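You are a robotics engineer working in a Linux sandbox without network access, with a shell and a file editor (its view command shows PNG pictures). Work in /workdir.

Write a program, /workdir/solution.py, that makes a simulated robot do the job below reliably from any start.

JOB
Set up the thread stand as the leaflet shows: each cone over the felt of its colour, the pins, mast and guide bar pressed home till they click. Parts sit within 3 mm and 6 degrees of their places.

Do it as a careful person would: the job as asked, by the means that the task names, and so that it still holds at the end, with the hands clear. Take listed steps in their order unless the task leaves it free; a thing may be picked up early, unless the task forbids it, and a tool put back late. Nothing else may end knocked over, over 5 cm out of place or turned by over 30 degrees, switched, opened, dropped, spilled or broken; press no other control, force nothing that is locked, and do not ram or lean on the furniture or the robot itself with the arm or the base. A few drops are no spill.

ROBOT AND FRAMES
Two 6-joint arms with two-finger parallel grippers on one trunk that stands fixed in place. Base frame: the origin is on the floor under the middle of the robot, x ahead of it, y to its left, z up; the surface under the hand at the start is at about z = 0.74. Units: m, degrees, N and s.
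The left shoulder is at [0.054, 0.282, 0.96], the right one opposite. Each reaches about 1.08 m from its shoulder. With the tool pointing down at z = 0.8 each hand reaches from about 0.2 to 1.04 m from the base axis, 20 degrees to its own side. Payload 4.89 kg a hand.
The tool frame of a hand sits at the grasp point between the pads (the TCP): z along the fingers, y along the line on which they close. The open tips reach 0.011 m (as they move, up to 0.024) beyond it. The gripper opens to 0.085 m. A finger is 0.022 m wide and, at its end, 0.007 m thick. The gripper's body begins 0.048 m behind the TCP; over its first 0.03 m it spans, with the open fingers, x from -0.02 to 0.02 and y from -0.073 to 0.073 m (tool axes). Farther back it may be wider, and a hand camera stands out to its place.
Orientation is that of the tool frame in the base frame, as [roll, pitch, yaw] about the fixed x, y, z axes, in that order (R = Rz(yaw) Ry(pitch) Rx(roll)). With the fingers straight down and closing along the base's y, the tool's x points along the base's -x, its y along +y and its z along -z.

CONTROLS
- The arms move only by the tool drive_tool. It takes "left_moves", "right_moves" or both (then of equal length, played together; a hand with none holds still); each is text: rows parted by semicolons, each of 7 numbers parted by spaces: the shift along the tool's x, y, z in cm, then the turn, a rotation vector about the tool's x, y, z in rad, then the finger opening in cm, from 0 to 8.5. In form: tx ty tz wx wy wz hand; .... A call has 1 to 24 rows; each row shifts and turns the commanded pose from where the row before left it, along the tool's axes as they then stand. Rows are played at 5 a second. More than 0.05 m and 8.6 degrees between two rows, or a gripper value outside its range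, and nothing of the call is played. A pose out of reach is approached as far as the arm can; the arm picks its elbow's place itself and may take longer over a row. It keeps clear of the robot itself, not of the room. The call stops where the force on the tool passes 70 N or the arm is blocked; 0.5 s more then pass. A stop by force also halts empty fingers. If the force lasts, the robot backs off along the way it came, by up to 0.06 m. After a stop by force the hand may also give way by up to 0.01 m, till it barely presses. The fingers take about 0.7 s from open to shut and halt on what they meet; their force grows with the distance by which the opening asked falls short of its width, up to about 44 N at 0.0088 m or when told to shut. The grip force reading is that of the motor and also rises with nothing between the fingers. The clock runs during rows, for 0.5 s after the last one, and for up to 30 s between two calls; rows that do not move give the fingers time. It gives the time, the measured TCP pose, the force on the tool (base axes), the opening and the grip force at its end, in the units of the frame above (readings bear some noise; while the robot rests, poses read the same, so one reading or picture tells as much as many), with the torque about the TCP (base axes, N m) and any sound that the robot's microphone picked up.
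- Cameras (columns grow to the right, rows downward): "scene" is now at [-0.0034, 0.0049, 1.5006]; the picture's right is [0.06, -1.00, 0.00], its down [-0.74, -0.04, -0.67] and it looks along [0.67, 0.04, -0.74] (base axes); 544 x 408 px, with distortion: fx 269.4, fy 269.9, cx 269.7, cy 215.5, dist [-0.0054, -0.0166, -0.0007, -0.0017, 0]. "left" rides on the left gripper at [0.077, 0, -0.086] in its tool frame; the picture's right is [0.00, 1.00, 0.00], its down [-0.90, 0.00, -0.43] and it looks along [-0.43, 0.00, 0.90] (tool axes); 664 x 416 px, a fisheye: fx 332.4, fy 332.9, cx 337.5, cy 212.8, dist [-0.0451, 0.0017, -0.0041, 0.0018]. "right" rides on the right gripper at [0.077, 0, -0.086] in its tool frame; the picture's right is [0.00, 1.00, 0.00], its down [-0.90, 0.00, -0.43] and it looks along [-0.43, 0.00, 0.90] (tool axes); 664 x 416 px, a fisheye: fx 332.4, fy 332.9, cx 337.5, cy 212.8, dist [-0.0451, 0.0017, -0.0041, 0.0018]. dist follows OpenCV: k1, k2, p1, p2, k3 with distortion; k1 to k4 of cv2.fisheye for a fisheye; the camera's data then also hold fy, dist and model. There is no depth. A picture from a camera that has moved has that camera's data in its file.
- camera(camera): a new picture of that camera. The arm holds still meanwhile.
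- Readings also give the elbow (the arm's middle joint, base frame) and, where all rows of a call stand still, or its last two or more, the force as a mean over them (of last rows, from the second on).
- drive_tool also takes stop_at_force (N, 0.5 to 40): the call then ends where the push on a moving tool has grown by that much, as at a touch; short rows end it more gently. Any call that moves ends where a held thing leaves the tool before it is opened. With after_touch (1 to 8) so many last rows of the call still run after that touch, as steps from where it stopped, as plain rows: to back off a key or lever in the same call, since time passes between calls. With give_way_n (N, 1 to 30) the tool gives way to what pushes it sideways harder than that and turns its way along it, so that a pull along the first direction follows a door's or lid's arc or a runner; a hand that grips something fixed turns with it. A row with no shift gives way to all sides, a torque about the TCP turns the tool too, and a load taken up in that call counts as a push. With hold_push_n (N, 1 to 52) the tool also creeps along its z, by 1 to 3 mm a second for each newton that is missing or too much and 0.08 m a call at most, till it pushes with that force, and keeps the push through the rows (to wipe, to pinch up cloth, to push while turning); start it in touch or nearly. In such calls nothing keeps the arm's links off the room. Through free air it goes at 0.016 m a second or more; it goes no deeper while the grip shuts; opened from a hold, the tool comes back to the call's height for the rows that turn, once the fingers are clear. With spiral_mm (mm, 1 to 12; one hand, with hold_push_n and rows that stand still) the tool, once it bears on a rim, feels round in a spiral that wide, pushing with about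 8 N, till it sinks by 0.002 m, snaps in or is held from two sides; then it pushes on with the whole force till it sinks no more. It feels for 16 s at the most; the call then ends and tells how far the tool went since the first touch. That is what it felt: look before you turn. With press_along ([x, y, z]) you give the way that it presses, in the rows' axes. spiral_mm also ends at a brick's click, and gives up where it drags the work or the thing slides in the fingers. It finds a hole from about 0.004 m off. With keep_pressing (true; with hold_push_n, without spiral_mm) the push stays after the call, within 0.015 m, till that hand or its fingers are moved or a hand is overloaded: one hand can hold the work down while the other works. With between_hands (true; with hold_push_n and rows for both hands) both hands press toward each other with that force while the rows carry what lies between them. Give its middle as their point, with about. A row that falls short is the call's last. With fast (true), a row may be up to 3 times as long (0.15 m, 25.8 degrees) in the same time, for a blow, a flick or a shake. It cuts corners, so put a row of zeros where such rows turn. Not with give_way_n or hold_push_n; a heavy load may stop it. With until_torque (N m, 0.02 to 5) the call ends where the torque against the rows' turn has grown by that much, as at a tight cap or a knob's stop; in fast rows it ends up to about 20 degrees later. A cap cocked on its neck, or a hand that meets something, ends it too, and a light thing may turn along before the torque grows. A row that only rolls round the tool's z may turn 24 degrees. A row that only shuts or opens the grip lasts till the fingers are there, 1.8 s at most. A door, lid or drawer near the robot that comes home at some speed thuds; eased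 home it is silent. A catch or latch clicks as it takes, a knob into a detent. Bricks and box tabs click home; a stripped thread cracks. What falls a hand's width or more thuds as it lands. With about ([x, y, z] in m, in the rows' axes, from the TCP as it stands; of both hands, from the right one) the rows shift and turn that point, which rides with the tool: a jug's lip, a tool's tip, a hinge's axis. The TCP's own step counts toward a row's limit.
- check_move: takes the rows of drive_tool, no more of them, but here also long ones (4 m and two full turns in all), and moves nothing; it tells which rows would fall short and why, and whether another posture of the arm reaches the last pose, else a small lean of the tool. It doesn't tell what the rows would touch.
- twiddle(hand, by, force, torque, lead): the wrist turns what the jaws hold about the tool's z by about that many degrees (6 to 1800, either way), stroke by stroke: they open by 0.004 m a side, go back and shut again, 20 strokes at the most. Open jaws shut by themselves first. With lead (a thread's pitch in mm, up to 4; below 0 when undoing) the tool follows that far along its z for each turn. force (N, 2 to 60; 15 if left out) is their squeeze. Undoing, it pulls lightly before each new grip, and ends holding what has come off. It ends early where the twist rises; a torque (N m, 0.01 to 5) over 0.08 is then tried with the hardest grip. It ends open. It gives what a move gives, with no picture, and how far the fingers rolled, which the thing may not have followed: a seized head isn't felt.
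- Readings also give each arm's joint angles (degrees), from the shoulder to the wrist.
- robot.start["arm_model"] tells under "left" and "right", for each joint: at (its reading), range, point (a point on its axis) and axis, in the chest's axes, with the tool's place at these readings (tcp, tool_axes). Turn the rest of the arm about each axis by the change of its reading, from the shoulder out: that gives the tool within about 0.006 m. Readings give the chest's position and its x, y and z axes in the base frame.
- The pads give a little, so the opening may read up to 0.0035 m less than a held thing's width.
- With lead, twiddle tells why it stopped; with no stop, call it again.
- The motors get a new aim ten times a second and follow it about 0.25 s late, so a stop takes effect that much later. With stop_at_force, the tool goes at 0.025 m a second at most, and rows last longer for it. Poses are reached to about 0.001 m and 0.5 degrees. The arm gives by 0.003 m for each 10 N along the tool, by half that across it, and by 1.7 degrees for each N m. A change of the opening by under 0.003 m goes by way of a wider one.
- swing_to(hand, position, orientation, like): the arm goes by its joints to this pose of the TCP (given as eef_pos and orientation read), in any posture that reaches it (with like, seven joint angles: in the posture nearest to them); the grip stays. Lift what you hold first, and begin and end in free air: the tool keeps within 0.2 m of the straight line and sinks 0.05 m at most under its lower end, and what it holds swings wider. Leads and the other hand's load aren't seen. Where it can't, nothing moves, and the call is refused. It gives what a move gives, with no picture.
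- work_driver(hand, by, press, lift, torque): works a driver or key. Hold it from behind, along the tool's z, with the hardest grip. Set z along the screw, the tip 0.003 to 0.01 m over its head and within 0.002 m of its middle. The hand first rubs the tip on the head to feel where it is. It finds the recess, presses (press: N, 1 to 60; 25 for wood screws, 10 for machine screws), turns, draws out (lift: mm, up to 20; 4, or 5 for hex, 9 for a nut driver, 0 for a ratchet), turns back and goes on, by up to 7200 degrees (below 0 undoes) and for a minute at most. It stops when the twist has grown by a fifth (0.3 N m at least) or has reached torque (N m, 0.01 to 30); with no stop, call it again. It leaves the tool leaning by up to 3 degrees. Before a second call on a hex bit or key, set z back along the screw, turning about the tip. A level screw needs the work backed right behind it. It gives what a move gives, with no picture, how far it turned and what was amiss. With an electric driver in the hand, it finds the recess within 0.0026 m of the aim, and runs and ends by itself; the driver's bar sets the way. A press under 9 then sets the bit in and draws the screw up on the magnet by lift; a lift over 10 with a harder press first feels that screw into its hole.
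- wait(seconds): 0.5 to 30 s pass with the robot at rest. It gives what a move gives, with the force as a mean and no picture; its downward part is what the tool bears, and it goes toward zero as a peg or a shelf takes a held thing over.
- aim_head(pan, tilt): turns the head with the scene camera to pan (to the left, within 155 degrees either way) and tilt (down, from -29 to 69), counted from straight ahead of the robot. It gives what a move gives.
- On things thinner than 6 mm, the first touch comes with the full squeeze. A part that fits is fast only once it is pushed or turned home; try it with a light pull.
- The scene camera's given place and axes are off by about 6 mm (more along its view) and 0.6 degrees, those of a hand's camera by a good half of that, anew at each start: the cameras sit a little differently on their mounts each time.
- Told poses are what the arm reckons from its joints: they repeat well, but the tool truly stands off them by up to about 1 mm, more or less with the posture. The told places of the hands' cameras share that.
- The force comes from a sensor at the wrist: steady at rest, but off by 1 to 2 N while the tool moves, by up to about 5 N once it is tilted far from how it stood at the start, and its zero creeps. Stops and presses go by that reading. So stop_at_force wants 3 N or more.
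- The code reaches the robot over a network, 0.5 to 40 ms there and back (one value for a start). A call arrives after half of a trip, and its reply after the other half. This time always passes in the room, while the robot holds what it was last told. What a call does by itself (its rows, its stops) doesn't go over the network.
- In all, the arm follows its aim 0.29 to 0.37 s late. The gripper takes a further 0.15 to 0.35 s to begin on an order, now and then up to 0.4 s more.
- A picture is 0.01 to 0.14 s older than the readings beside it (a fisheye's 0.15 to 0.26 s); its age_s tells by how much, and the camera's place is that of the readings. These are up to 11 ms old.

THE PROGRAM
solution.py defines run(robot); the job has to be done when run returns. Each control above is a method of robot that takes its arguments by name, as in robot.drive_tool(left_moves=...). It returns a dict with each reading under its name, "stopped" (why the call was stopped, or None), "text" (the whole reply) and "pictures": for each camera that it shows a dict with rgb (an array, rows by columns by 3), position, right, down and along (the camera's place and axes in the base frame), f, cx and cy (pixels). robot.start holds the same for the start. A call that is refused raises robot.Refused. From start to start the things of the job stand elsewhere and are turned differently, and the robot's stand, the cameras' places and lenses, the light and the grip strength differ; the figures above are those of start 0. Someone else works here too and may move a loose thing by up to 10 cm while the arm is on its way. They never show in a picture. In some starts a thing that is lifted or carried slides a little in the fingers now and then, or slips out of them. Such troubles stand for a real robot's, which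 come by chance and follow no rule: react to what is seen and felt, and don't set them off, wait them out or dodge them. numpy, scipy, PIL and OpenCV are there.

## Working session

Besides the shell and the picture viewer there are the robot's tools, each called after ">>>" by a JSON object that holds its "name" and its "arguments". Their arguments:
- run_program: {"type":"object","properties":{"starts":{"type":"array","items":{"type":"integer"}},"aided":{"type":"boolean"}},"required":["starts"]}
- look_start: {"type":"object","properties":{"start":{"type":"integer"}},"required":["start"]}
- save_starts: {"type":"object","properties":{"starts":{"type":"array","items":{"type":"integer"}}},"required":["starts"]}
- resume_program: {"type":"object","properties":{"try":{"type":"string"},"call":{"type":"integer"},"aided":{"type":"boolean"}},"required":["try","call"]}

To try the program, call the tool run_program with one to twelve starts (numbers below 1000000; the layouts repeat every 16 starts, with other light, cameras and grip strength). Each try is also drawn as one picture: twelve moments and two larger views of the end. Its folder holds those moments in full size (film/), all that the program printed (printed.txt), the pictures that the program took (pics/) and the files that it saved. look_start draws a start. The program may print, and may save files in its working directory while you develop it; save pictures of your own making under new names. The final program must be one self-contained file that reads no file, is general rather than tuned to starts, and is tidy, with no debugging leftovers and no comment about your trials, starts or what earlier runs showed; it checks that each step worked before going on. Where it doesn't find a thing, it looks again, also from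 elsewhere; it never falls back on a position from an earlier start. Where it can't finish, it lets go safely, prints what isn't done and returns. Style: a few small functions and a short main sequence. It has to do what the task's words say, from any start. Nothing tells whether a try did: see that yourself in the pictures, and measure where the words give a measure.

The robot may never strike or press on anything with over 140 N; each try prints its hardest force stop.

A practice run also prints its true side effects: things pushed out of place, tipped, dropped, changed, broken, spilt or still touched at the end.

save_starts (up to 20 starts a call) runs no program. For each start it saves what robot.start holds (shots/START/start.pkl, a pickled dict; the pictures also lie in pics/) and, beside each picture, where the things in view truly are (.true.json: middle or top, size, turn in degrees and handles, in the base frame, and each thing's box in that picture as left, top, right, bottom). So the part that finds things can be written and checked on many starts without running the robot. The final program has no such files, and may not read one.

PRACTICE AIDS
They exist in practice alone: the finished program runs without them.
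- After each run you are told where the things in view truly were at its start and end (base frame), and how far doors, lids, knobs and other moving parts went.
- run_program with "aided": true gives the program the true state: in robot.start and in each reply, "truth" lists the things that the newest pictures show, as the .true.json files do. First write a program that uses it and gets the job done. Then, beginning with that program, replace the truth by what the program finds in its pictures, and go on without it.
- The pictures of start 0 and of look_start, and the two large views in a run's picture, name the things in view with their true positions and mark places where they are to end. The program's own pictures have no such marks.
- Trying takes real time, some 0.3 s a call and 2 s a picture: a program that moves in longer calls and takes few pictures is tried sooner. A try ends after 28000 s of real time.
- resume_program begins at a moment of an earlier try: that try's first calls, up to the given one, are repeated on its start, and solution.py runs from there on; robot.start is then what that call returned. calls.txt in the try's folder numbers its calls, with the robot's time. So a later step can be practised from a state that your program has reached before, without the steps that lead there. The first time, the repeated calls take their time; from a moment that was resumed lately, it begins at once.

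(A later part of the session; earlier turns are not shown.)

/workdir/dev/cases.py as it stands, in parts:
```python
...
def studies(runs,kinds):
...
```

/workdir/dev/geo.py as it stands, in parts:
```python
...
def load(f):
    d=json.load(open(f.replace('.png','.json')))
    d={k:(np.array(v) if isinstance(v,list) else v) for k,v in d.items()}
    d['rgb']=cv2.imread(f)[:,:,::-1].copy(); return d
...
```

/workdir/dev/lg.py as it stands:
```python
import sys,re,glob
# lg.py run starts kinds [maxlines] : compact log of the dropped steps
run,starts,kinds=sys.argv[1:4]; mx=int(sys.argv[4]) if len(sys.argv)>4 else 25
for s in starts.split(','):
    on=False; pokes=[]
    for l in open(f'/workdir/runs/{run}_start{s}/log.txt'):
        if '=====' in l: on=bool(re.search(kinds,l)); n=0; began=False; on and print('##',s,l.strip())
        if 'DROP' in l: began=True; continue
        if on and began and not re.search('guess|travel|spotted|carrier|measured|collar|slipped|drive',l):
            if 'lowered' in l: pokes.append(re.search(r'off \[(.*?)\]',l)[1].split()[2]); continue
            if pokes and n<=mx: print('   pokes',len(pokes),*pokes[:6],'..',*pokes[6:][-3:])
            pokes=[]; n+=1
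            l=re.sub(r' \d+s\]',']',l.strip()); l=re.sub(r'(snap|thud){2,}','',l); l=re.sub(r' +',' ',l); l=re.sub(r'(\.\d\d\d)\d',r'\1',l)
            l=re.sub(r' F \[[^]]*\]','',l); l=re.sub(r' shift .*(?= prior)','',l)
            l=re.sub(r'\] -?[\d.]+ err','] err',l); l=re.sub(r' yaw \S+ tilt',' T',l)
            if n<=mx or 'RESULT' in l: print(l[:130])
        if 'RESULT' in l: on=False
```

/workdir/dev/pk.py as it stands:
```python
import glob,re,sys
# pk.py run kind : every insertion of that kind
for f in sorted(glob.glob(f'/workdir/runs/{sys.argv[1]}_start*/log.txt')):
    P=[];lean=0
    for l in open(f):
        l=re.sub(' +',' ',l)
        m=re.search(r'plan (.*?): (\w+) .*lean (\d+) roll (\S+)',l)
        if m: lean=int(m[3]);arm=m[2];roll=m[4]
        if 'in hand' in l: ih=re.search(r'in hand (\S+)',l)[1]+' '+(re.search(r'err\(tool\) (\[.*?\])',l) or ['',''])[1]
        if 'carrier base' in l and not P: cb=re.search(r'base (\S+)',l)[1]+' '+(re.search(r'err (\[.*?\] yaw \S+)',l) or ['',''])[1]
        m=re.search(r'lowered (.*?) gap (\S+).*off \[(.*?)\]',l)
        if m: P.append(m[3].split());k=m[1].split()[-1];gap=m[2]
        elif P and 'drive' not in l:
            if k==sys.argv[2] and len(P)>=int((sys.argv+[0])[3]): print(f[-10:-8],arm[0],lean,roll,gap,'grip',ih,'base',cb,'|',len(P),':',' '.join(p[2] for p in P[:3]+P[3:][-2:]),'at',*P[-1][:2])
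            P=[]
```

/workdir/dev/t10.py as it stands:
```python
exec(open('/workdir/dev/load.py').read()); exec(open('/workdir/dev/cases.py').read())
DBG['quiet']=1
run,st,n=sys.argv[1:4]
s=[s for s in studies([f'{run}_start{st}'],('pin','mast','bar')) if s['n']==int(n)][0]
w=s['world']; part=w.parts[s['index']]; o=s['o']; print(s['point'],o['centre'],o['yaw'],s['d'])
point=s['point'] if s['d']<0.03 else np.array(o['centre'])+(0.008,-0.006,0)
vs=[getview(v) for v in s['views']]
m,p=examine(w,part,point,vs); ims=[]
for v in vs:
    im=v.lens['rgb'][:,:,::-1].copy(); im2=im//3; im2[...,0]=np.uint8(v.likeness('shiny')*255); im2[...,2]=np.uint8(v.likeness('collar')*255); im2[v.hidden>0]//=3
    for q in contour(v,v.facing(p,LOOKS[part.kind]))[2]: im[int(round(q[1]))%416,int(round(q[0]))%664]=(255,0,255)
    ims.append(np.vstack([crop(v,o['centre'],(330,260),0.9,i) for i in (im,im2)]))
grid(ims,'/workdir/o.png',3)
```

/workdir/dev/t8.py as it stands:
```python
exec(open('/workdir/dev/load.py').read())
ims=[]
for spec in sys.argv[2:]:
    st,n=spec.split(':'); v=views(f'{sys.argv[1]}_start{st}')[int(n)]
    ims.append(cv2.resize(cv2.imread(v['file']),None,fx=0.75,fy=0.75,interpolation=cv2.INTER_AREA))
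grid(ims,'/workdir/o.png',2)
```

```bash
cd /workdir; for k in pin mast bar; do python3 dev/pk.py 012 $k | cut -c1-150; done; grep -hE 'TROUBLE|touched|turned|  gap|RESULT|drive.*(blocked|force on the tool passed)' runs/012_start*/log.txt | grep -v slipped | tr -s ' ' | cut -c1-90; python3 dev/lg.py 012 56 mast 14 | cut -c1-120
```

```text
52 l 0 7 0.0075 grip 0.78 [ 0.2 -0.1 -4.1] base 1.00 [ 0.4 -0.7 0.3] yaw 0.7 | 2 : 15.8 10.9 at -0.1 0.2
53 l 0 -2 0.0075 grip 0.92 [ 0.9 -1.5 -2. ] base 1.00 [-0.7 -0.6 0.6] yaw -0.4 | 2 : 13.2 7.5 at -0.2 0.2
54 l 0 -7 0.0076 grip 0.12 [ -1.1 -0.1 -24.9] base 1.00 [ 1.2 -1.3 0.1] yaw 0.6 | 20 : 28.3 35.9 35.6 34.2 34.1 at -2. 2.7
54 l 0 -7 0.0076 grip 0.75 [-1.7 0.5 2.5] base 1.00 [-0.3 -0.2 0.5] yaw -0.6 | 9 : 9.1 9.1 9.2 8.9 3.6 at 3.1 -0.3
55 r 0 4 0.0077 grip 0.00 [ -0.9 -0.2 -24.2] base 1.00 [-0.3 -0.2 -0. ] yaw 0.3 | 20 : 28. 28.2 30.3 34. 34. at -3.9 -0.3
55 r 0 4 0.0077 grip 0.82 [ 0.8 -0.5 0.1] base 1.00 [ 0.3 0.2 -0.3] yaw 1.1 | 3 : 12.8 12.7 7.2 at 0.4 0.6
56 l 0 7 0.0077 grip 0.92 [ 0.7 -1.6 -2.2] base 1.00 [-1.2 -1.2 0.3] yaw 0.2 | 2 : 13.5 8.4 at 0.1 0.3
57 l 0 5 0.0077 grip 0.74 [-0.7 -1.1 2.6] base 1.00 [ 0.8 -1.6 0.4] yaw -0.0 | 5 : 9.5 9.3 9.3 9.4 2.6 at 0.3 1.4
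52 l 0 6 0.0172 grip 0.00 [-21.2 -2.1 -0.2] base 0.90 [1.1 0.2 0.1] yaw 0.6 | 20 : 11.7 11.7 11.7 11.5 11.7 at 3.4 1.
52 l 0 6 0.0081 grip 0.83 [-2. 0.7 1.7] base 1.00 [-0. -0.8 0.1] yaw 0.6 | 3 : 10.1 9.9 -1.8 at 1.2 -0.2
53 l 0 -2 0.0085 grip 0.63 [-0.7 -3.1 -3. ] base 1.00 [-1.6 -2.5 -0. ] yaw -0.5 | 6 : 14.8 14.7 14.9 14.9 3.1 at 1.4 1.3
54 l 0 -5 0.008 grip 0.92 [-1.2 0.4 -1.3] base 1.00 [-0.2 2. -0. ] yaw -0.5 | 2 : 13.4 1.1 at -0.1 -0.5
55 l 0 -9 0.0161 grip 0.95 [ 0.2 1.5 -1.3] base 1.00 [-0.2 -0.4 0.3] yaw 0.3 | 2 : 12.9 1. at -0.1 -0.
56 l 0 17 0.0355 grip 0.12 [ 4.8 2.4 -17.7] base 1.00 [-1.3 -1.4 0.2] yaw 0.3 | 2 : 27.9 8.4 at 0.3 2.
57 l 8 17 0.0079 grip 0.92 [-1.7 0.6 0.1] base 1.00 [ 0.6 -1.2 0.1] yaw 0.2 | 2 : 10.9 -0.9 at 0.5 -0.
52 r 0 -37 0.0179 grip 0.88 [-1.6 1.2 -1.3] base 1.00 [ 1.9 -0.2 -0.1] yaw 0.6 | 2 : 11.8 0.7 at 0.3 0.3
53 l 0 -85 0.0179 grip 0.84 [-1.4 -0.6 -1.8] base 1.00 [-1. -1.8 0.1] yaw -0.4 | 2 : 12.4 1.2 at 0.1 0.3
54 l 0 85 0.018 grip 0.82 [-0.3 0. -0.4] base 1.00 [-0.2 1.7 0. ] yaw -0.5 | 2 : 11.5 0.5 at -0.5 -0.2
55 l 8 82 0.018 grip 0.87 [ 0.6 -1.8 -1.5] base 1.00 [-1.9 -1.2 0.3] yaw 1.3 | 2 : 12. 0.8 at -0.2 0.2
57 r 0 -79 0.018 grip 0.89 [-0.5 -1. -0.4] base 1.00 [ 0.4 -1.2 -0. ] yaw 0.2 | 2 : 11.6 0.3 at -0.2 -0.6
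[79 211s] RESULT pin 1 dropped True 2 95s
[174 422s] TROUBLE the mast did not go in
[250 670s] RESULT mast 12 dropped True 4 459s
[362 977s] RESULT bar 13 plain True 3 277s
[98 227s] RESULT pin 0 dropped True 3 142s
[163 392s] RESULT mast 12 dropped True 2 165s
[205 480s] RESULT bar 13 plain True 1 66s
[44 98s] TROUBLE test drop
[92 161s] TROUBLE the pin did not go in
[141 258s] RESULT pin 1 dropped True 3 178s
[227 507s] RESULT mast 12 dropped True 3 249s
[276 629s] RESULT bar 13 plain True 1 86s
[46 126s] TROUBLE test drop
[94 186s] TROUBLE the pin did not go in
[130 261s] RESULT pin 2 dropped True 3 170s
[168 371s] mast turned
[208 462s] RESULT mast 12 dropped True 4 201s
[265 604s] RESULT bar 13 plain True 1 111s
[98 252s] RESULT pin 1 dropped True 3 165s
[108 269s] TROUBLE test drop
[121 293s] TROUBLE the mast did not go in
[150 391s] touched [0.2 0.3 7.1] [ 0.7 -0.2 1.9] lean 20
[152 393s] TROUBLE the fingers did not get the mast
[172 472s] mast turned
[172 472s] gap 0.0
[174 475s] TROUBLE the fingers did not get the mast
[187 530s] TROUBLE no hand can get at the mast
[199 570s] TROUBLE no hand can get at the mast
[213 638s] TROUBLE no hand can get at the mast
[227 701s] TROUBLE no hand can get at the mast
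[239 757s] TROUBLE no hand can get at the mast
[262 853s] TROUBLE no hand can get at the mast
[262 853s] RESULT mast 12 dropped False 10 600s
[110 294s] RESULT pin 0 dropped True 3 213s
[176 452s] RESULT mast 12 dropped True 3 158s
[238 632s] RESULT bar 13 plain True 1 157s
## 56 [98 252s] ===== mast 12
[108] TROUBLE test drop
[111] in hand 0.12 mast gap 0.035 prior err [ 1.9 2.2 -17.8] tilt 5 vs 0.9 snap
   pokes 2 27.9 8.4 ..
[116] pressed mast [-0.1 -0.1 0.7] [ -0.1 0.2 -42. ]
[121] TROUBLE the mast did not go in
[130] study tilt 94 mast 0.05 [0.680 0.151 0.764] err [-224. 15.2 12.4] T 91
[130] study tilt 84 mast 0.02 [0.697 0.226 0.763] err [-152.5 8.6 25.6] T 91
[130] study tilt 91 mast 0.00 [0.607 0.307 0.747] err [-216.7 85.3 0.3] T 91
[130] study tilt 93 mast 0.01 [0.433 0.253 0.778] err [-312.5 91.5 27.5] T 91
[130] study tilt 93 mast 0.12 [0.428 0.266 0.759] err [-336.2 70.9 8.9] T 91
[130] study tilt 91 mast 0.12 [0.576 0.112 0.752] err [-310.2 21.2 4.2] T 91
[130] study tilt 91 mast 0.01 [0.673 0.153 0.767] err [-229.1 -4.9 19.5] T 91
[142] study tilt 91 mast 0.64 [0.834 0.221 0.750] err [-0.1 -0.7 3.7] T 91
[147] pass mast: left gives, cost 14.9 (8.8 1.7) at [0. 0.024 0.113] lean 20 / 0 meet 55 rolls 71 9 cross 0.0
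[150] touched [0.2 0.3 7.1] [ 0.7 -0.2 1.9] lean 20
[262] RESULT mast 12 dropped False 10 600s
```

```bash
cd /workdir && python3 dev/lg.py 012 52 mast 30 | grep -v 'study.* 0\.[0-4]' | cut -c1-130;  python3 dev/lg.py 012 56 mast 60 | tail -n +17 | grep -v 'study.* 0\.[0-4]' | cut -c1-130 | head -16; python3 dev/t10.py 012 56 199 | head -3
```

```text
## 52 [79 211s] ===== mast 12
[111] pass mast: right gives, cost 6.6 (3.0 0.6) at [0.019 0. 0.086] lean 10 / 0 meet 50 rolls -74 -11 cross -0.0
[117] shut mast gap 0.006 snap
[123] passed mast gap 0.016
[129] in hand 0.00 mast gap 0.017 prior err [-21.2 -2.1 -0.2] tilt 8 vs 0.3
   pokes 20 11.7 11.7 11.7 11.8 11.6 11.9 .. 11.7 11.5 11.7
[174] TROUBLE the mast did not go in
[195] pass mast: left gives, cost 2.6 (0.1 1.4) at [0. 0.021 0.07 ] lean 0 / 0 meet 45 rolls -105 13 cross -0.0
[199] shut mast gap 0.014
[223] pass mast: left gives, cost 2.6 (0.2 1.4) at [-0. 0.021 0.07 ] lean 0 / 0 meet 45 rolls -105 13 cross -0.0
[227] shut mast gap 0.014 thud
[234] passed mast gap 0.008 snap
[240] in hand 0.83 mast gap 0.008 prior err [-0.2 2. 1.8] tilt 1 vs 0.5 snap
   pokes 3 10.1 9.9 -1.8 ..
[250] RESULT mast 12 dropped True 4 459s
[152] TROUBLE the fingers did not get the mast
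[167] turnover mast: left cost 14.9 tilt 91->91 leans 28 28 rolls -90 -148 [0.595 0.178 0.775]
[172] mast turned
[172] gap 0.0
[174] TROUBLE the fingers did not get the mast
[187] TROUBLE no hand can get at the mast
[199] TROUBLE no hand can get at the mast
[213] TROUBLE no hand can get at the mast
[227] TROUBLE no hand can get at the mast
[239] TROUBLE no hand can get at the mast
[262] RESULT mast 12 dropped False 10 600sTraceback (most recent call last):
  File "/workdir/dev/t10.py", line 4, in <module>
    s=[s for s in studies([f'{run}_start{st}'],('pin','mast','bar')) if s['n']==int(n)][0]
      ~~~~~~~~~~~~~~~~~~~~~~~~~~~~~~~~~~~~~~~~~~~~~~~~~~~~~~~~~~~~~~~~~~~~~~~~~~~~~~~~~^^^
IndexError: list index out of range
```

View /workdir/o.png

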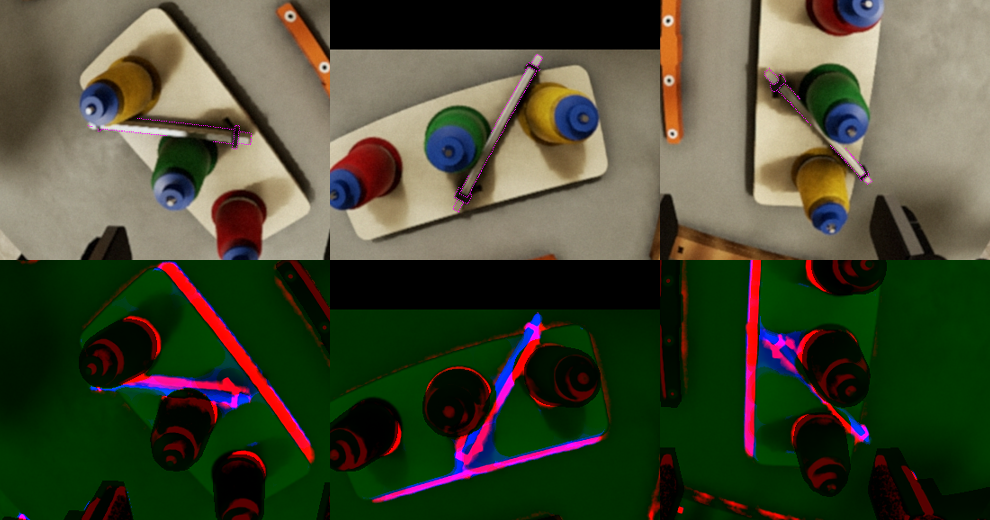

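```bash
cd /workdir && grep -A5 '^\[199 ' runs/012_start52/log.txt | tr -s ' ' | cut -c1-170 | head -6; grep -E '^\[(11[5-9]|12[0-9]) ' runs/012_start52/log.txt | tr -s ' ' | cut -c1-170; grep -E 'study.* (0\.[5-9]|1\.)' runs/012_start56/log.txt | tail -7 | tr -s ' ' | cut -c1-120; python3 - <<'E'
import pickle
print([s['n'] for s in pickle.load(open('runs/012_start56/studies.pkl','rb'))])
E
python3 dev/t8.py 012 52:129 56:184 56:142 52:240
```

```text
[199 524s] shut mast gap 0.014 F [-0.1 0.7 0.2] 
[201 526s] travel left [0.55 0.022 1.057] cost 0.42 top 1.057
[202 528s] drive left [0.517 0.183 0.988] gap 0.0 heard thud | stopped in row 9 (left hand): the held thing left the tool; the commanded pose is now the measured one 
[202 528s] TROUBLE the mast slipped out of the fingers
[202 528s] travel left [0.507 0.183 0.89 ] cost 0.11 top 0.988
[205 536s] travel left [0.507 0.183 0.89 ] cost 0.00 top 0.890
[117 331s] shut mast gap 0.006 F [-0.7 0.2 -0.2] snap
[119 333s] travel right [ 0.55 -0.007 1.068] cost 0.51 top 1.068
[120 338s] travel left [0.549 0.104 1.138] cost 0.46 top 1.138
[123 347s] passed mast gap 0.0164 F [-1.6 -0.7 2.5] 
[125 351s] travel right [ 0.36 -0.42 1.05] cost 0.46 top 1.125
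[126 355s] travel left [ 0.657 -0.122 0.91 ] cost 0.37 top 1.081
[129 361s] in hand 0.00 mast gap 0.0172 F [0.4 0.2 0.5] shift [0. 0. 0.] rot [ 0. -0. 0.] err(tool) [-21.2 -2.1 -0.2] prior err [-21.2 -2.1 -0.2] tilt 8 vs 0.3 
[129 361s] carrier base 0.90 [ 0.6661 -0.0848 0.7398] 162.6 err [1.1 0.2 0.1] yaw 0.6 tilt 0
[248 781s] study tilt 89 mast 0.14 [0.8057 0.1422 0.7414] 92.0 err [74.1 2. -3.1] yaw 90.0 tilt 91
[248 781s] study tilt 81 mast 0.59 [0.8171 0.0658 0.7473] -23.5 err [-1.5 2.1 13.2] yaw -25.5 tilt 91
[248 781s] study tilt 92 mast 0.39 [0.8169 0.075 0.7455] -177.6 err [ 2.1 12.5 -3. ] yaw 0.4 tilt 91
[248 781s] study tilt 1 mast 0.33 [0.8069 0.0571 0.7569] -88.9 err [ -4. -87.1 91.4] yaw 89.1 tilt 91
[248 781s] study tilt 91 mast 0.51 [0.818 0.0441 0.7448] -177.8 err [ 3.3 -18.5 -3. ] yaw 0.2 tilt 91
[248 781s] study tilt 91 mast 0.54 [0.8181 0.0443 0.745 ] -177.7 err [ 3.2 -18.3 -2.6] yaw 0.3 tilt 91
[260 839s] study tilt 91 mast 0.56 [0.8069 0.0897 0.7512] -175.4 err [ -3.3 -133.8 4.1] yaw 2.6 tilt 91
[53, 73, 130, 142, 162, 184, 196, 208, 222, 236, 248, 260]
```

View /workdir/o.png

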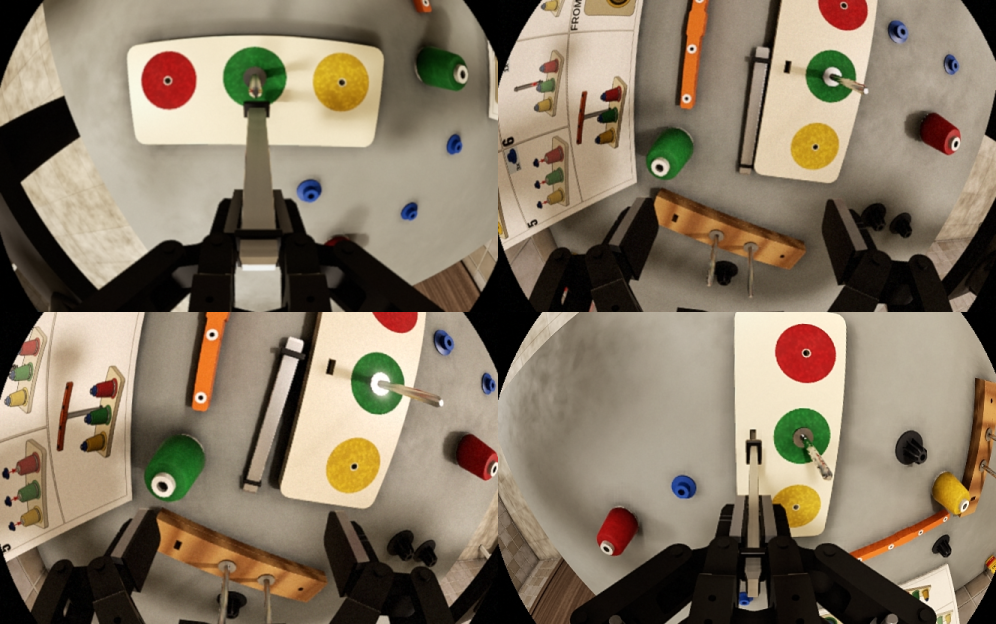

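```bash
cd /workdir && wc -l src/*.py && cat src/a_models.py
```

```text
  170 src/a_models.py
  310 src/b_vision.py
  209 src/c_arm.py
  401 src/d_world.py
  523 src/e_work.py
   57 src/z_debug.py
   54 src/z_exp.py
 1724 total
"""Set up the thread stand in the leaflet's order: pins, holders, cones, caps, mast, guide bar.

Poses are 4 x 4 matrices in the base frame (metres). A thing's own frame lies in
the middle of its underside, z up.
"""
from dataclasses import dataclass
from itertools import product

import cv2
import numpy as np
from scipy.ndimage import binary_fill_holes
from scipy.optimize import least_squares
from scipy.spatial import cKDTree
from scipy.spatial.transform import Rotation

TABLE = 0.74
UP = np.array([0.0, 0.0, 1.0])
inv = np.linalg.inv


class Trouble(Exception):
    """A step did not work out."""


# ---------------------------------------------------------------- geometry

def frame(position=(0, 0, 0), rotvec=(0, 0, 0)):
    pose = np.eye(4)
    pose[:3, :3] = cv2.Rodrigues(np.array(rotvec, float))[0]
    pose[:3, 3] = position
    return pose


def turn(axis, degrees):
    return frame(rotvec=np.eye(3)["xyz".index(axis)] * np.radians(degrees))


def shifted(pose, by):
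    return frame(by) @ pose


def raised(pose, by):
    return shifted(pose, UP * by)


def apply(pose, points):
    return np.asarray(points, float) @ pose[:3, :3].T + pose[:3, 3]


def rotvec_of(pose):
    return Rotation.from_matrix(pose[:3, :3]).as_rotvec()


def yaw_of(pose):
    return np.degrees(np.arctan2(pose[1, 0], pose[0, 0]))


def tilt_of(pose):
    return np.degrees(np.arccos(np.clip(pose[2, 2], -1, 1)))


def apart(one, other):
    return np.linalg.norm(one[:3, 3] - other[:3, 3])


def ramp(value, zero, one):
    return np.clip((value - zero) / (one - zero), 0, 1)


# ---------------------------------------------------------------- shapes
# A shape is a list of small convex pieces, each given by its corners (sizes in mm).

def drum(radius, bottom, top, top_radius=None, x=0, y=0):
    angles = np.linspace(0, 2 * np.pi, 32, endpoint=False)
    levels = np.linspace(bottom, top, 2 + int((top - bottom) // 25))
    radii = np.linspace(radius, top_radius or radius, len(levels))
    rims = [np.c_[x + r * np.cos(angles), y + r * np.sin(angles), np.full(32, z)] / 1000
            for r, z in zip(radii, levels)]
    return [np.vstack(pair) for pair in zip(rims, rims[1:])]


def brick(length, width, bottom, top, x=0, y=0, tile=25):
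    def spans(low, high):
        cuts = np.linspace(low, high, 2 + int((high - low) // tile)) / 1000
        return list(zip(cuts, cuts[1:]))
    return [np.array([(a, b, c) for a in xs for b in ys for c in zs])
            for xs in spans(x - length / 2, x + length / 2)
            for ys in spans(y - width / 2, y + width / 2) for zs in spans(bottom, top)]


FELTS = {"yellow": (-88, -14), "green": (0, -14), "red": (88, -14)}
SLOT = (0, 38)
BLOCK_HOLES = (-90, -35, 20)
BLOCK_SLOT = 85
LEAFLET_LEAN = 29
RODS = ("pin", "mast")

# How each thing looks from above: (colour, shape), later layers over earlier ones.
LOOKS = {
    "base": [(None, brick(270, 112, 0, 18))]
            + [(colour, drum(31, 18.5, 18.5, x=x, y=y)) for colour, (x, y) in FELTS.items()]
            + [("black", brick(14, 6.5, 18, 18, *SLOT))],
    "block": [("wood", brick(50, 240, 0, 24)),
              ("black", sum((drum(3.5, 24, 24, y=y) for y in BLOCK_HOLES), []))],
    "leaflet": [("white", brick(300, 420, 0, 0, x=150, tile=30))],
    "pin": [(None, drum(3, 0, 12)), ("steel", drum(11, 12, 14.5)), (None, drum(4, 14.5, 105))],
    "holder": [("black", drum(24, 0, 3) + drum(13, 3, 31, 11) + drum(8, 31, 34))],
    "cap": [("blue", drum(16, 0, 3) + drum(8.8, 3, 14))],
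    "mast": [(None, brick(14, 6, 0, 12)), ("collar", brick(22, 14, 12, 16)),
             (None, brick(16, 8, 16, 146)), ("collar", brick(19, 11, 146, 149)),
             (None, brick(14, 6, 149, 161))],
    "bar": [("orange", brick(200, 14, 0, 16) + brick(30, 18, 0, 16)),
            ("white", sum((drum(5.5, 16, 17, x=x) for x in (-88, -30, 30, 88)), []))],
    **{colour + " cone": [("white", drum(24, 0, 4)),
                          (colour, drum(24, 4, 7.5, 25.7) + drum(25.7, 7.5, 58, 20.5)
                           + drum(20.5, 58, 62, 17)),
                          ("white", drum(10, 62, 68)), ("black", drum(5, 68, 68))]
       for colour in FELTS},
}
CORNERS = {kind: np.unique(np.vstack([p for _, shape in layers for p in shape]).round(5), axis=0)
           for kind, layers in LOOKS.items()}
MIDDLES = {kind: (points.min(0) + points.max(0)) / 2 for kind, points in CORNERS.items()}


def placed(pose, layers):
    return [(colour, [apply(pose, piece) for piece in shape]) for colour, shape in layers]


def family(kind):
    return kind.split()[-1]


# The leaflet's steps, and what stands in the block: (kind of part, its place there).
SEATS = [(kind.format(colour), frame(np.array([*felt, height]) / 1000))
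         for kind, height in (("pin", 6.5), ("holder", 21), ("{} cone", 24), ("cap", 92))
         for colour, felt in FELTS.items()]
SEATS += [(kind, frame(np.array([*SLOT, height]) / 1000)) for kind, height in (("mast", 6.5), ("bar", 156))]
RACK = [(kind, frame((0, y / 1000, 0.012))) for kind, y in zip(["pin"] * 3 + ["mast"], BLOCK_HOLES + (BLOCK_SLOT,))]


def fingertip(opening):
    """How far the tips reach beyond the TCP."""
    return np.sqrt(0.05715 ** 2 - (opening / 2 - 0.005) ** 2) - 0.033


def hand_boxes(opening):
    """Fingers, knuckles, body and camera as (middle, half size) in the tool frame."""
    tip, half = fingertip(opening), opening / 2
    boxes = [((0, 0, -0.063), (0.02, 0.064 + opening / 9, 0.015)),
             ((0, 0, -0.14), (0.04, 0.045, 0.065)), ((0.07, 0, -0.1), (0.03, 0.025, 0.022))]
    for side in (-1, 1):
        boxes += [((0, side * (half + 0.004), tip - 0.019), (0.011, 0.004, 0.019)),
                  ((0, side * (half + 0.009), tip - 0.033), (0.009, 0.008, 0.014)),
                  ((0, side * (half + 0.018), tip - 0.054), (0.018, 0.018, 0.016))]
    return np.array(boxes)


def box_pieces(boxes):
    return [piece + middle for middle, half in boxes
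            for piece in brick(*half[:2] * 2000, -half[2] * 1000, half[2] * 1000)]


def box_corners(boxes):
    signs = np.array([(a, b, c) for a in (-1, 1) for b in (-1, 1) for c in (-1, 1)])
    return boxes[:, None, 0] + boxes[:, None, 1] * signs


def box_bottoms(tool, boxes):
    return apply(tool, boxes[:, 0])[:, 2] - boxes[:, 1] @ np.abs(tool[2, :3])
```

```bash
cd /workdir && cat src/b_vision.py
```

```text
# ---------------------------------------------------------------- pictures

HUES = {"red": (0, 11, 0.45), "orange": (24, 12, 0.7), "wood": (29, 12, 0.45),
        "yellow": (49, 13, 0.45), "green": (125, 40, 0.45), "blue": (226, 35, 0.45)}
FAINT = 0.3    # a contrast that speaks neither for nor against a thing


def disc(radius):
    return cv2.getStructuringElement(cv2.MORPH_ELLIPSE, (2 * radius + 1,) * 2)


class View:
    """A picture, its camera's pose and the pixels that something known hides."""

    def __init__(self, picture, correction=np.eye(4)):
        self.lens = picture
        self.told = frame(picture["position"])
        axes = np.array([picture[name] for name in ("right", "down", "along")]).T
        self.told[:3, :3] = Rotation.from_matrix(axes).as_matrix()
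        self.pose = self.told @ correction
        rgb = cv2.GaussianBlur(picture["rgb"].astype(np.float32), (0, 0), 0.6)
        plain = (rgb.max(2) > 50) & (rgb.min(2) > 0.55 * rgb.max(2))
        self.rgb = rgb / np.median(rgb[plain], axis=0)
        self.hidden = np.zeros(rgb.shape[:2], np.uint8)
        self.explained = np.zeros_like(self.hidden)
        self.maps = {}

    def project(self, points):
        q = (np.asarray(points, float) - self.pose[:3, 3]) @ self.pose[:3, :3]
        lens, k = self.lens, self.lens["dist"]
        if lens["model"] == "fisheye":
            radius = np.hypot(q[..., 0], q[..., 1]) + 1e-12
            angle = np.minimum(np.arctan2(radius, q[..., 2]), 1.6)
            scale = angle * np.polyval([*k[3::-1], 1], angle ** 2) / radius
            x, y = q[..., 0] * scale, q[..., 1] * scale
        else:
            a, b = q[..., 0] / q[..., 2], q[..., 1] / q[..., 2]
            r2 = np.minimum(a * a + b * b, 2.0)
            scale = np.polyval([k[4], k[1], k[0], 1], r2)
            x = a * scale + 2 * k[2] * a * b + k[3] * (r2 + 2 * a * a)
            y = b * scale + 2 * k[3] * a * b + k[2] * (r2 + 2 * b * b)
        return np.stack([lens["cx"] + lens["f"] * x, lens["cy"] + lens["fy"] * y], -1)

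    def ground(self, pixel, height):
        """The point at that height which a pixel shows."""
        lens = self.lens
        matrix = np.array([[lens["f"], 0, lens["cx"]], [0, lens["fy"], lens["cy"]], [0, 0, 1]])
        model = cv2.fisheye if lens["model"] == "fisheye" else cv2
        flat = model.undistortPoints(np.array([[pixel]], float), matrix, np.array(lens["dist"]))
        ray = self.pose[:3, :3] @ [*flat.ravel(), 1]
        return self.pose[:3, 3] + ray * (height - self.pose[2, 3]) / min(ray[2], -1e-3)

    def likeness(self, colour):
        """For each pixel, from 0 to 1, how much it is of that colour."""
        if colour not in self.maps:
            hue, saturation, value = cv2.split(cv2.cvtColor(self.rgb, cv2.COLOR_RGB2HSV))
            chroma = saturation * value
            if colour == "black":
                like = ramp(np.log(value + chroma + 0.02), 0.3, -1.5)
            elif colour == "collar":
                round_it = cv2.morphologyEx(value, cv2.MORPH_CLOSE, disc(8))
                like = ramp(value / (round_it + 0.01), 0.85, 0.5)
            elif colour == "white":
                like = ramp(value - chroma, 0.5, 1.5)
            elif colour == "steel":
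                like = ramp(saturation, 0.55, 0.15)
            elif colour == "shiny":
                like = self.glints(ramp(saturation, 0.6, 0.4))
            else:
                middle, width, full = HUES[colour]
                off = np.abs((hue - middle + 180) % 360 - 180)
                like = (ramp(off, width * 1.3, width * 0.7) * ramp(saturation, full - 0.3, full)
                        * ramp(chroma, 0.04, 0.12))
            self.maps[colour] = like.astype(np.float32)
        return self.maps[colour]

    def glints(self, grey):
        """Bare metal: grey patches full of fine detail that no known thing accounts for."""
        level = np.sqrt(self.rgb.mean(2))
        detail = np.abs(level - cv2.GaussianBlur(level, (0, 0), 1.2))
        like = ramp(detail / (np.median(detail) + 0.002), 2.5, 7) * grey
        known = self.hidden | self.explained > 0
        like = cv2.dilate(np.float32(like * ~known), disc(4))
        enclosed = binary_fill_holes(known | (like > 0.5))
        faces = enclosed * cv2.morphologyEx(like, cv2.MORPH_CLOSE, disc(9))
        return cv2.erode(np.maximum(like, faces), disc(5))

    def explain(self, pose, layers):
        """Note the edges and the sides of a slab, which are not to be taken for metal."""
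        top = [piece[1::2] for piece in layers[0][1]]
        labels = self.paint(placed(pose, [layers[0], (None, top), *layers[1:]]))[0]
        self.explained |= (cv2.morphologyEx(labels, cv2.MORPH_GRADIENT, disc(3)) > 0) | (labels == 1)

    def facing(self, pose, layers):
        """The layers put at a pose, in the order in which they cover each other from here."""
        names = {None: "shiny", "steel": "shiny"} if tilt_of(pose) > 45 else {"collar": "black"}
        layers = [(names.get(colour, colour), shape) for colour, shape in layers]
        eye = apply(inv(pose), self.pose[:3, 3])[2]
        over = [layer for layer in layers if layer[1][0][0, 2] > eye]
        under = [layer for layer in layers if layer[1][0][0, 2] <= eye]
        return placed(pose, over[::-1] + under)

    def paint(self, layers):
        """A picture of the layers' numbers (from 1), and each piece's outline."""
        labels = np.zeros_like(self.hidden)
        outlines = []
        for number, (colour, shape) in enumerate(layers, 1):
            for piece, pixels in zip(shape, np.split(self.project(np.vstack(shape)),
                                                     np.cumsum([len(p) for p in shape[:-1]]))):
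                order = cv2.convexHull(pixels.astype(np.float32), returnPoints=False).ravel()
                cv2.fillConvexPoly(labels, np.int32(pixels[order] * 16), number, shift=4)
                if colour and len(order) > 2:
                    outlines.append((number, piece[order], pixels[order]))
        return labels, outlines

    def hide(self, layers):
        self.hidden |= cv2.dilate(np.uint8(self.paint(layers)[0] > 0), np.ones((5, 5), np.uint8))

    def sample(self, image, pixels, outside=0, how=cv2.INTER_LINEAR):
        pixels = np.float32(pixels).reshape(len(pixels), -1, 2)
        return cv2.remap(image, pixels[..., 0], pixels[..., 1], how, borderValue=outside)


def contour(view, layers):
    """Points on the visible borders of the layers: number, place, pixel, outward normal."""
    labels, outlines = view.paint(layers)
    rows = []
    for number, points, pixels in outlines:
        points, pixels = np.vstack([points, points[:1]]), np.vstack([pixels, pixels[:1]])
        sides = np.diff(pixels, axis=0)
        run = np.r_[0, np.cumsum(np.linalg.norm(sides, axis=1) + 1e-9)]
        at = np.arange(0.7, run[-1], 2.0)
        side = sides[np.searchsorted(run, at) - 1]
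        normals = side[:, ::-1] * [1, -1] / np.linalg.norm(side, axis=1)[:, None]
        rows.append(np.c_[np.full(len(at), number),
                          np.array([np.interp(at, run, c) for c in points.T]).T, normals])
    rows = np.vstack(rows)
    numbers, points, normals = rows[:, 0].astype(int), rows[:, 1:4], rows[:, 4:]
    pixels = view.project(points)
    probes = pixels[:, None] + normals[:, None] * np.array([-1.5, 2.0])[:, None]
    inner, outer = view.sample(labels, probes, 0, cv2.INTER_NEAREST).T
    clear = ~view.sample(view.hidden, probes, 1, cv2.INTER_NEAREST).any(1)
    keep = (inner <= numbers) & (outer < numbers) & clear
    return numbers[keep], points[keep], pixels[keep], normals[keep]


def find_edges(view, layers, reach):
    """For each border point the nearest colour edge: point, its pixel, normal, weight."""
    numbers, points, pixels, normals = contour(view, layers)
    if not len(points):
        return points, pixels, normals, np.zeros(0)
    steps = np.arange(-reach - 2, reach + 2.1, 0.5)
    probes = pixels[:, None] + normals[:, None] * steps[:, None]
    like = np.zeros(probes.shape[:2])
    for number in np.unique(numbers):
        rows = numbers == number
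        like[rows] = view.sample(view.likeness(layers[number - 1][0]), probes[rows])
    rgb = view.sample(view.rgb, probes)
    change = np.linalg.norm(rgb[:, 6:-2] - rgb[:, 2:-6], axis=2)
    drop = np.maximum(like[:, :-8] - like[:, 8:], 0)
    steps = steps[4:-4]
    peaks = (change[:, 1:-1] >= change[:, :-2]) & (change[:, 1:-1] > change[:, 2:])
    merit = peaks * (drop * np.sqrt(change) * np.exp(-0.5 * (steps / reach) ** 2))[:, 1:-1]
    best, rows = merit.argmax(1) + 1, np.arange(len(points))
    before, top, after = (change[rows, best + i] for i in (-1, 0, 1))
    offset = steps[best] + np.clip(0.25 * (after - before) / (2 * top - before - after + 1e-9), -1, 1)
    return points, pixels + normals * offset[:, None], normals, ramp(merit.max(1), 0.015, 0.08)


def edge_misses(view, pose, points, edges, normals):
    """How far (pixels) the points, moved by a pose, lie from their edges."""
    return ((view.project(apply(pose, points)) - edges) * normals).sum(1)


def refine(views, layers, pose, freedom, reaches=(8, 5, 3, 3), pivot=None):
    """Fit a pose to the pictures' edges. Gives it with the share of its border that is found.

    freedom: how far the pose may be off along (mm) and about (degrees) the pivot's axes.
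    """
    pivot = frame(pose[:3, 3]) if pivot is None else pivot
    scale = np.array(freedom) * np.repeat([0.001, np.pi / 180], 3)
    found = np.zeros(6)

    def move(amounts):
        return pivot @ frame(*(amounts * scale).reshape(2, 3)) @ inv(pivot)

    for reach in reaches:
        sights = [find_edges(view, view.facing(move(found) @ pose, layers), reach) for view in views]
        weights, back = np.concatenate([sight[3] for sight in sights]), inv(move(found))
        if weights.sum() < 8:
            return pose, 0.0

        def misses(amounts):
            return np.concatenate([edge_misses(view, move(amounts) @ back, *sight[:3])
                                   for view, sight in zip(views, sights)])

        for _ in range(4):
            miss = misses(found)
            slopes = np.array([(misses(found + step) - miss) * 1e3 for step in np.eye(6) * 1e-3])
            trust = slopes * weights / (1 + (miss / (reach / 5)) ** 2) / 2
            found -= np.linalg.solve(trust @ slopes.T + np.eye(6), trust @ miss + found)
    return move(found) @ pose, np.mean(weights * (np.abs(misses(found)) < 1.3))


def best_fit(views, layers, poses, *details):
    """Refine each of the poses, the likeliest first, till one fits well; gives the best."""
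    best = None, -1.0
    for pose in poses:
        best = max(best, refine(views, layers, pose, *details), key=lambda fit: fit[1])
        if best[1] > 0.8:
            break
    return best


def contrast(view, layers, pose, offsets):
    """How much the layers' colours stand out in the picture at each of the offsets (pixels)."""
    layers = view.facing(pose, layers)
    labels = view.paint(layers)[0]
    x, y, width, height = cv2.boundingRect(labels)
    offsets = np.int32(np.clip(np.round(offsets), -200, 200))
    leeway, rim = np.abs(offsets).max(), int(np.clip(0.2 * min(width, height), 2, 6))
    labels = np.pad(labels[y:y + height, x:x + width], rim)
    size = (width + 2 * (rim + leeway), height + 2 * (rim + leeway))
    window = np.float32([[1, 0, rim + leeway - x], [0, 1, rim + leeway - y]])
    clear = cv2.warpAffine(np.float32(view.hidden == 0), window, size)
    score, area = np.zeros((2 * leeway + 1,) * 2), 0
    for colour in dict.fromkeys(colour for colour, _ in layers if colour):
        inside = np.isin(labels, [n for n, layer in enumerate(layers, 1) if layer[0] == colour])
        if inside.sum() < 6:
            continue
        round_it = cv2.dilate(np.uint8(inside), np.ones((2 * rim + 1,) * 2, np.uint8)) > inside
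        like = cv2.warpAffine(view.likeness(colour), window, size) * clear
        seen, rest = ([cv2.matchTemplate(image, np.float32(mask), cv2.TM_CCORR) / mask.sum()
                       for image in (like, clear)] for mask in (inside, round_it))
        stands_out = seen[0] / np.maximum(seen[1], 0.7) - rest[0] / np.maximum(rest[1], 0.3)
        weight = inside.sum() * (0.1 if colour == "shiny" else 1)
        score += np.sqrt(weight) * (stands_out - FAINT)
        area += weight
    score = score / np.sqrt(area) + FAINT if area else score
    return score[offsets[:, 1] + leeway, offsets[:, 0] + leeway]


def match(views, layers, pose, anchor, reach, rises=(0,)):
    """Slide a pose about over the table; gives the best contrast and the pose there."""
    point = apply(pose, anchor)
    pixel = np.linalg.norm(point - views[0].pose[:3, 3]) / views[0].lens["f"]
    steps = np.linspace(-reach, reach, 2 * min(int(reach / pixel) + 1, 35) + 1)
    moves = np.stack(np.meshgrid(steps, steps, rises), -1).reshape(-1, 3)
    score = np.mean([contrast(view, layers, pose, view.project(point + moves) - view.project(point))
                     for view in views], axis=0)
    return score.max(), shifted(pose, moves[score.argmax()])


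def search(view, layers, rests, allowed, colour):
    """Where the picture may show a thing in one of its resting poses: (score, pose), best first."""
    corners = np.vstack([piece for name, shape in layers if colour in (name, "shiny")
                         for piece in shape])
    anchor, sizes = (corners.min(0) + corners.max(0)) / 2, np.sort(np.ptp(corners, axis=0))
    mask = np.uint8((view.likeness(colour) > 0.6) & (view.hidden == 0))
    if colour == "shiny":
        mask[::120], mask[:, ::120] = 0, 0
    _, _, boxes, middles = cv2.connectedComponentsWithStats(mask)
    finds = []
    for box, middle in zip(boxes[1:], middles[1:]):
        spot = view.ground(middle, apply(rests[0], anchor)[2])
        pixel = np.linalg.norm(spot - view.pose[:3, 3]) / view.lens["f"]
        if box[4] < max(0.1 * sizes[1] * sizes[2] / pixel ** 2, 8) or not allowed(spot, 0.05):
            continue
        tries = []
        for rest in rests:
            point = apply(rest, anchor)
            pose = shifted(rest, view.ground(middle, point[2]) - point)
            tries.append(match([view], layers, pose, anchor, (0.6 * max(box[2:4]) + 4) * pixel))
        pose = max(tries, key=lambda find: find[0])[1]
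        finds.append(match([view], layers, pose, anchor, 4 * pixel))
    best = []
    for score, pose in sorted(finds, key=lambda find: -find[0]):
        fresh = all(apart(pose, other) > 0.03 for _, other in best)
        if score > FAINT and fresh and allowed(pose[:3, 3], 0):
            best.append((score, pose))
    return best


def rod_merit(views, kind, pose):
    """What a lying rod gains for being hard to see, less how much its looks go on past its ends."""
    length = np.ptp(CORNERS[kind][:, 2])
    echoes = [match(views, LOOKS[kind], pose @ frame((0, 0, step)), MIDDLES[kind], 0.003)[0]
              for step in (-length, length)]
    return 0.2 - max(np.mean(echoes) - 0.1, 0)


def recognise(views, kind, poses, headroom):
    """Which of the poses, moved a little, shows a part best in the pictures: (merit, pose)."""
    layers, middle = LOOKS[kind], MIDDLES[kind]
    guesses = [match(views, layers, pose, middle, 0.035, (0, 0.009, 0.018)) for pose in poses]
    fits = [(0.0, poses[0])]
    for _, pose in sorted(guesses, key=lambda guess: -guess[0])[:8]:
        pose = match(views, layers, pose, middle, 0.004, (-0.004, 0, 0.004))[1]
        pose, share = refine(views, layers, pose, (3, 3, 3, 6, 6, 6), (10, 6, 4, 3, 3),
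                             frame(apply(pose, middle)))
        gap = headroom(apply(pose, CORNERS[kind]))
        merit = share / 2 + match(views, layers, pose, middle, 0)[0]
        if kind not in RODS or tilt_of(pose) > 15:
            merit -= ramp(gap, -0.002, -0.012) + 0.15 * ramp(gap, 0.003, 0.01)
        if kind in RODS and tilt_of(pose) > 15:
            merit += rod_merit(views, kind, pose)
        fits.append((merit, pose))
        log_guess(_, pose, middle, share, merit)  #D
    return max(fits, key=lambda fit: fit[0])
```

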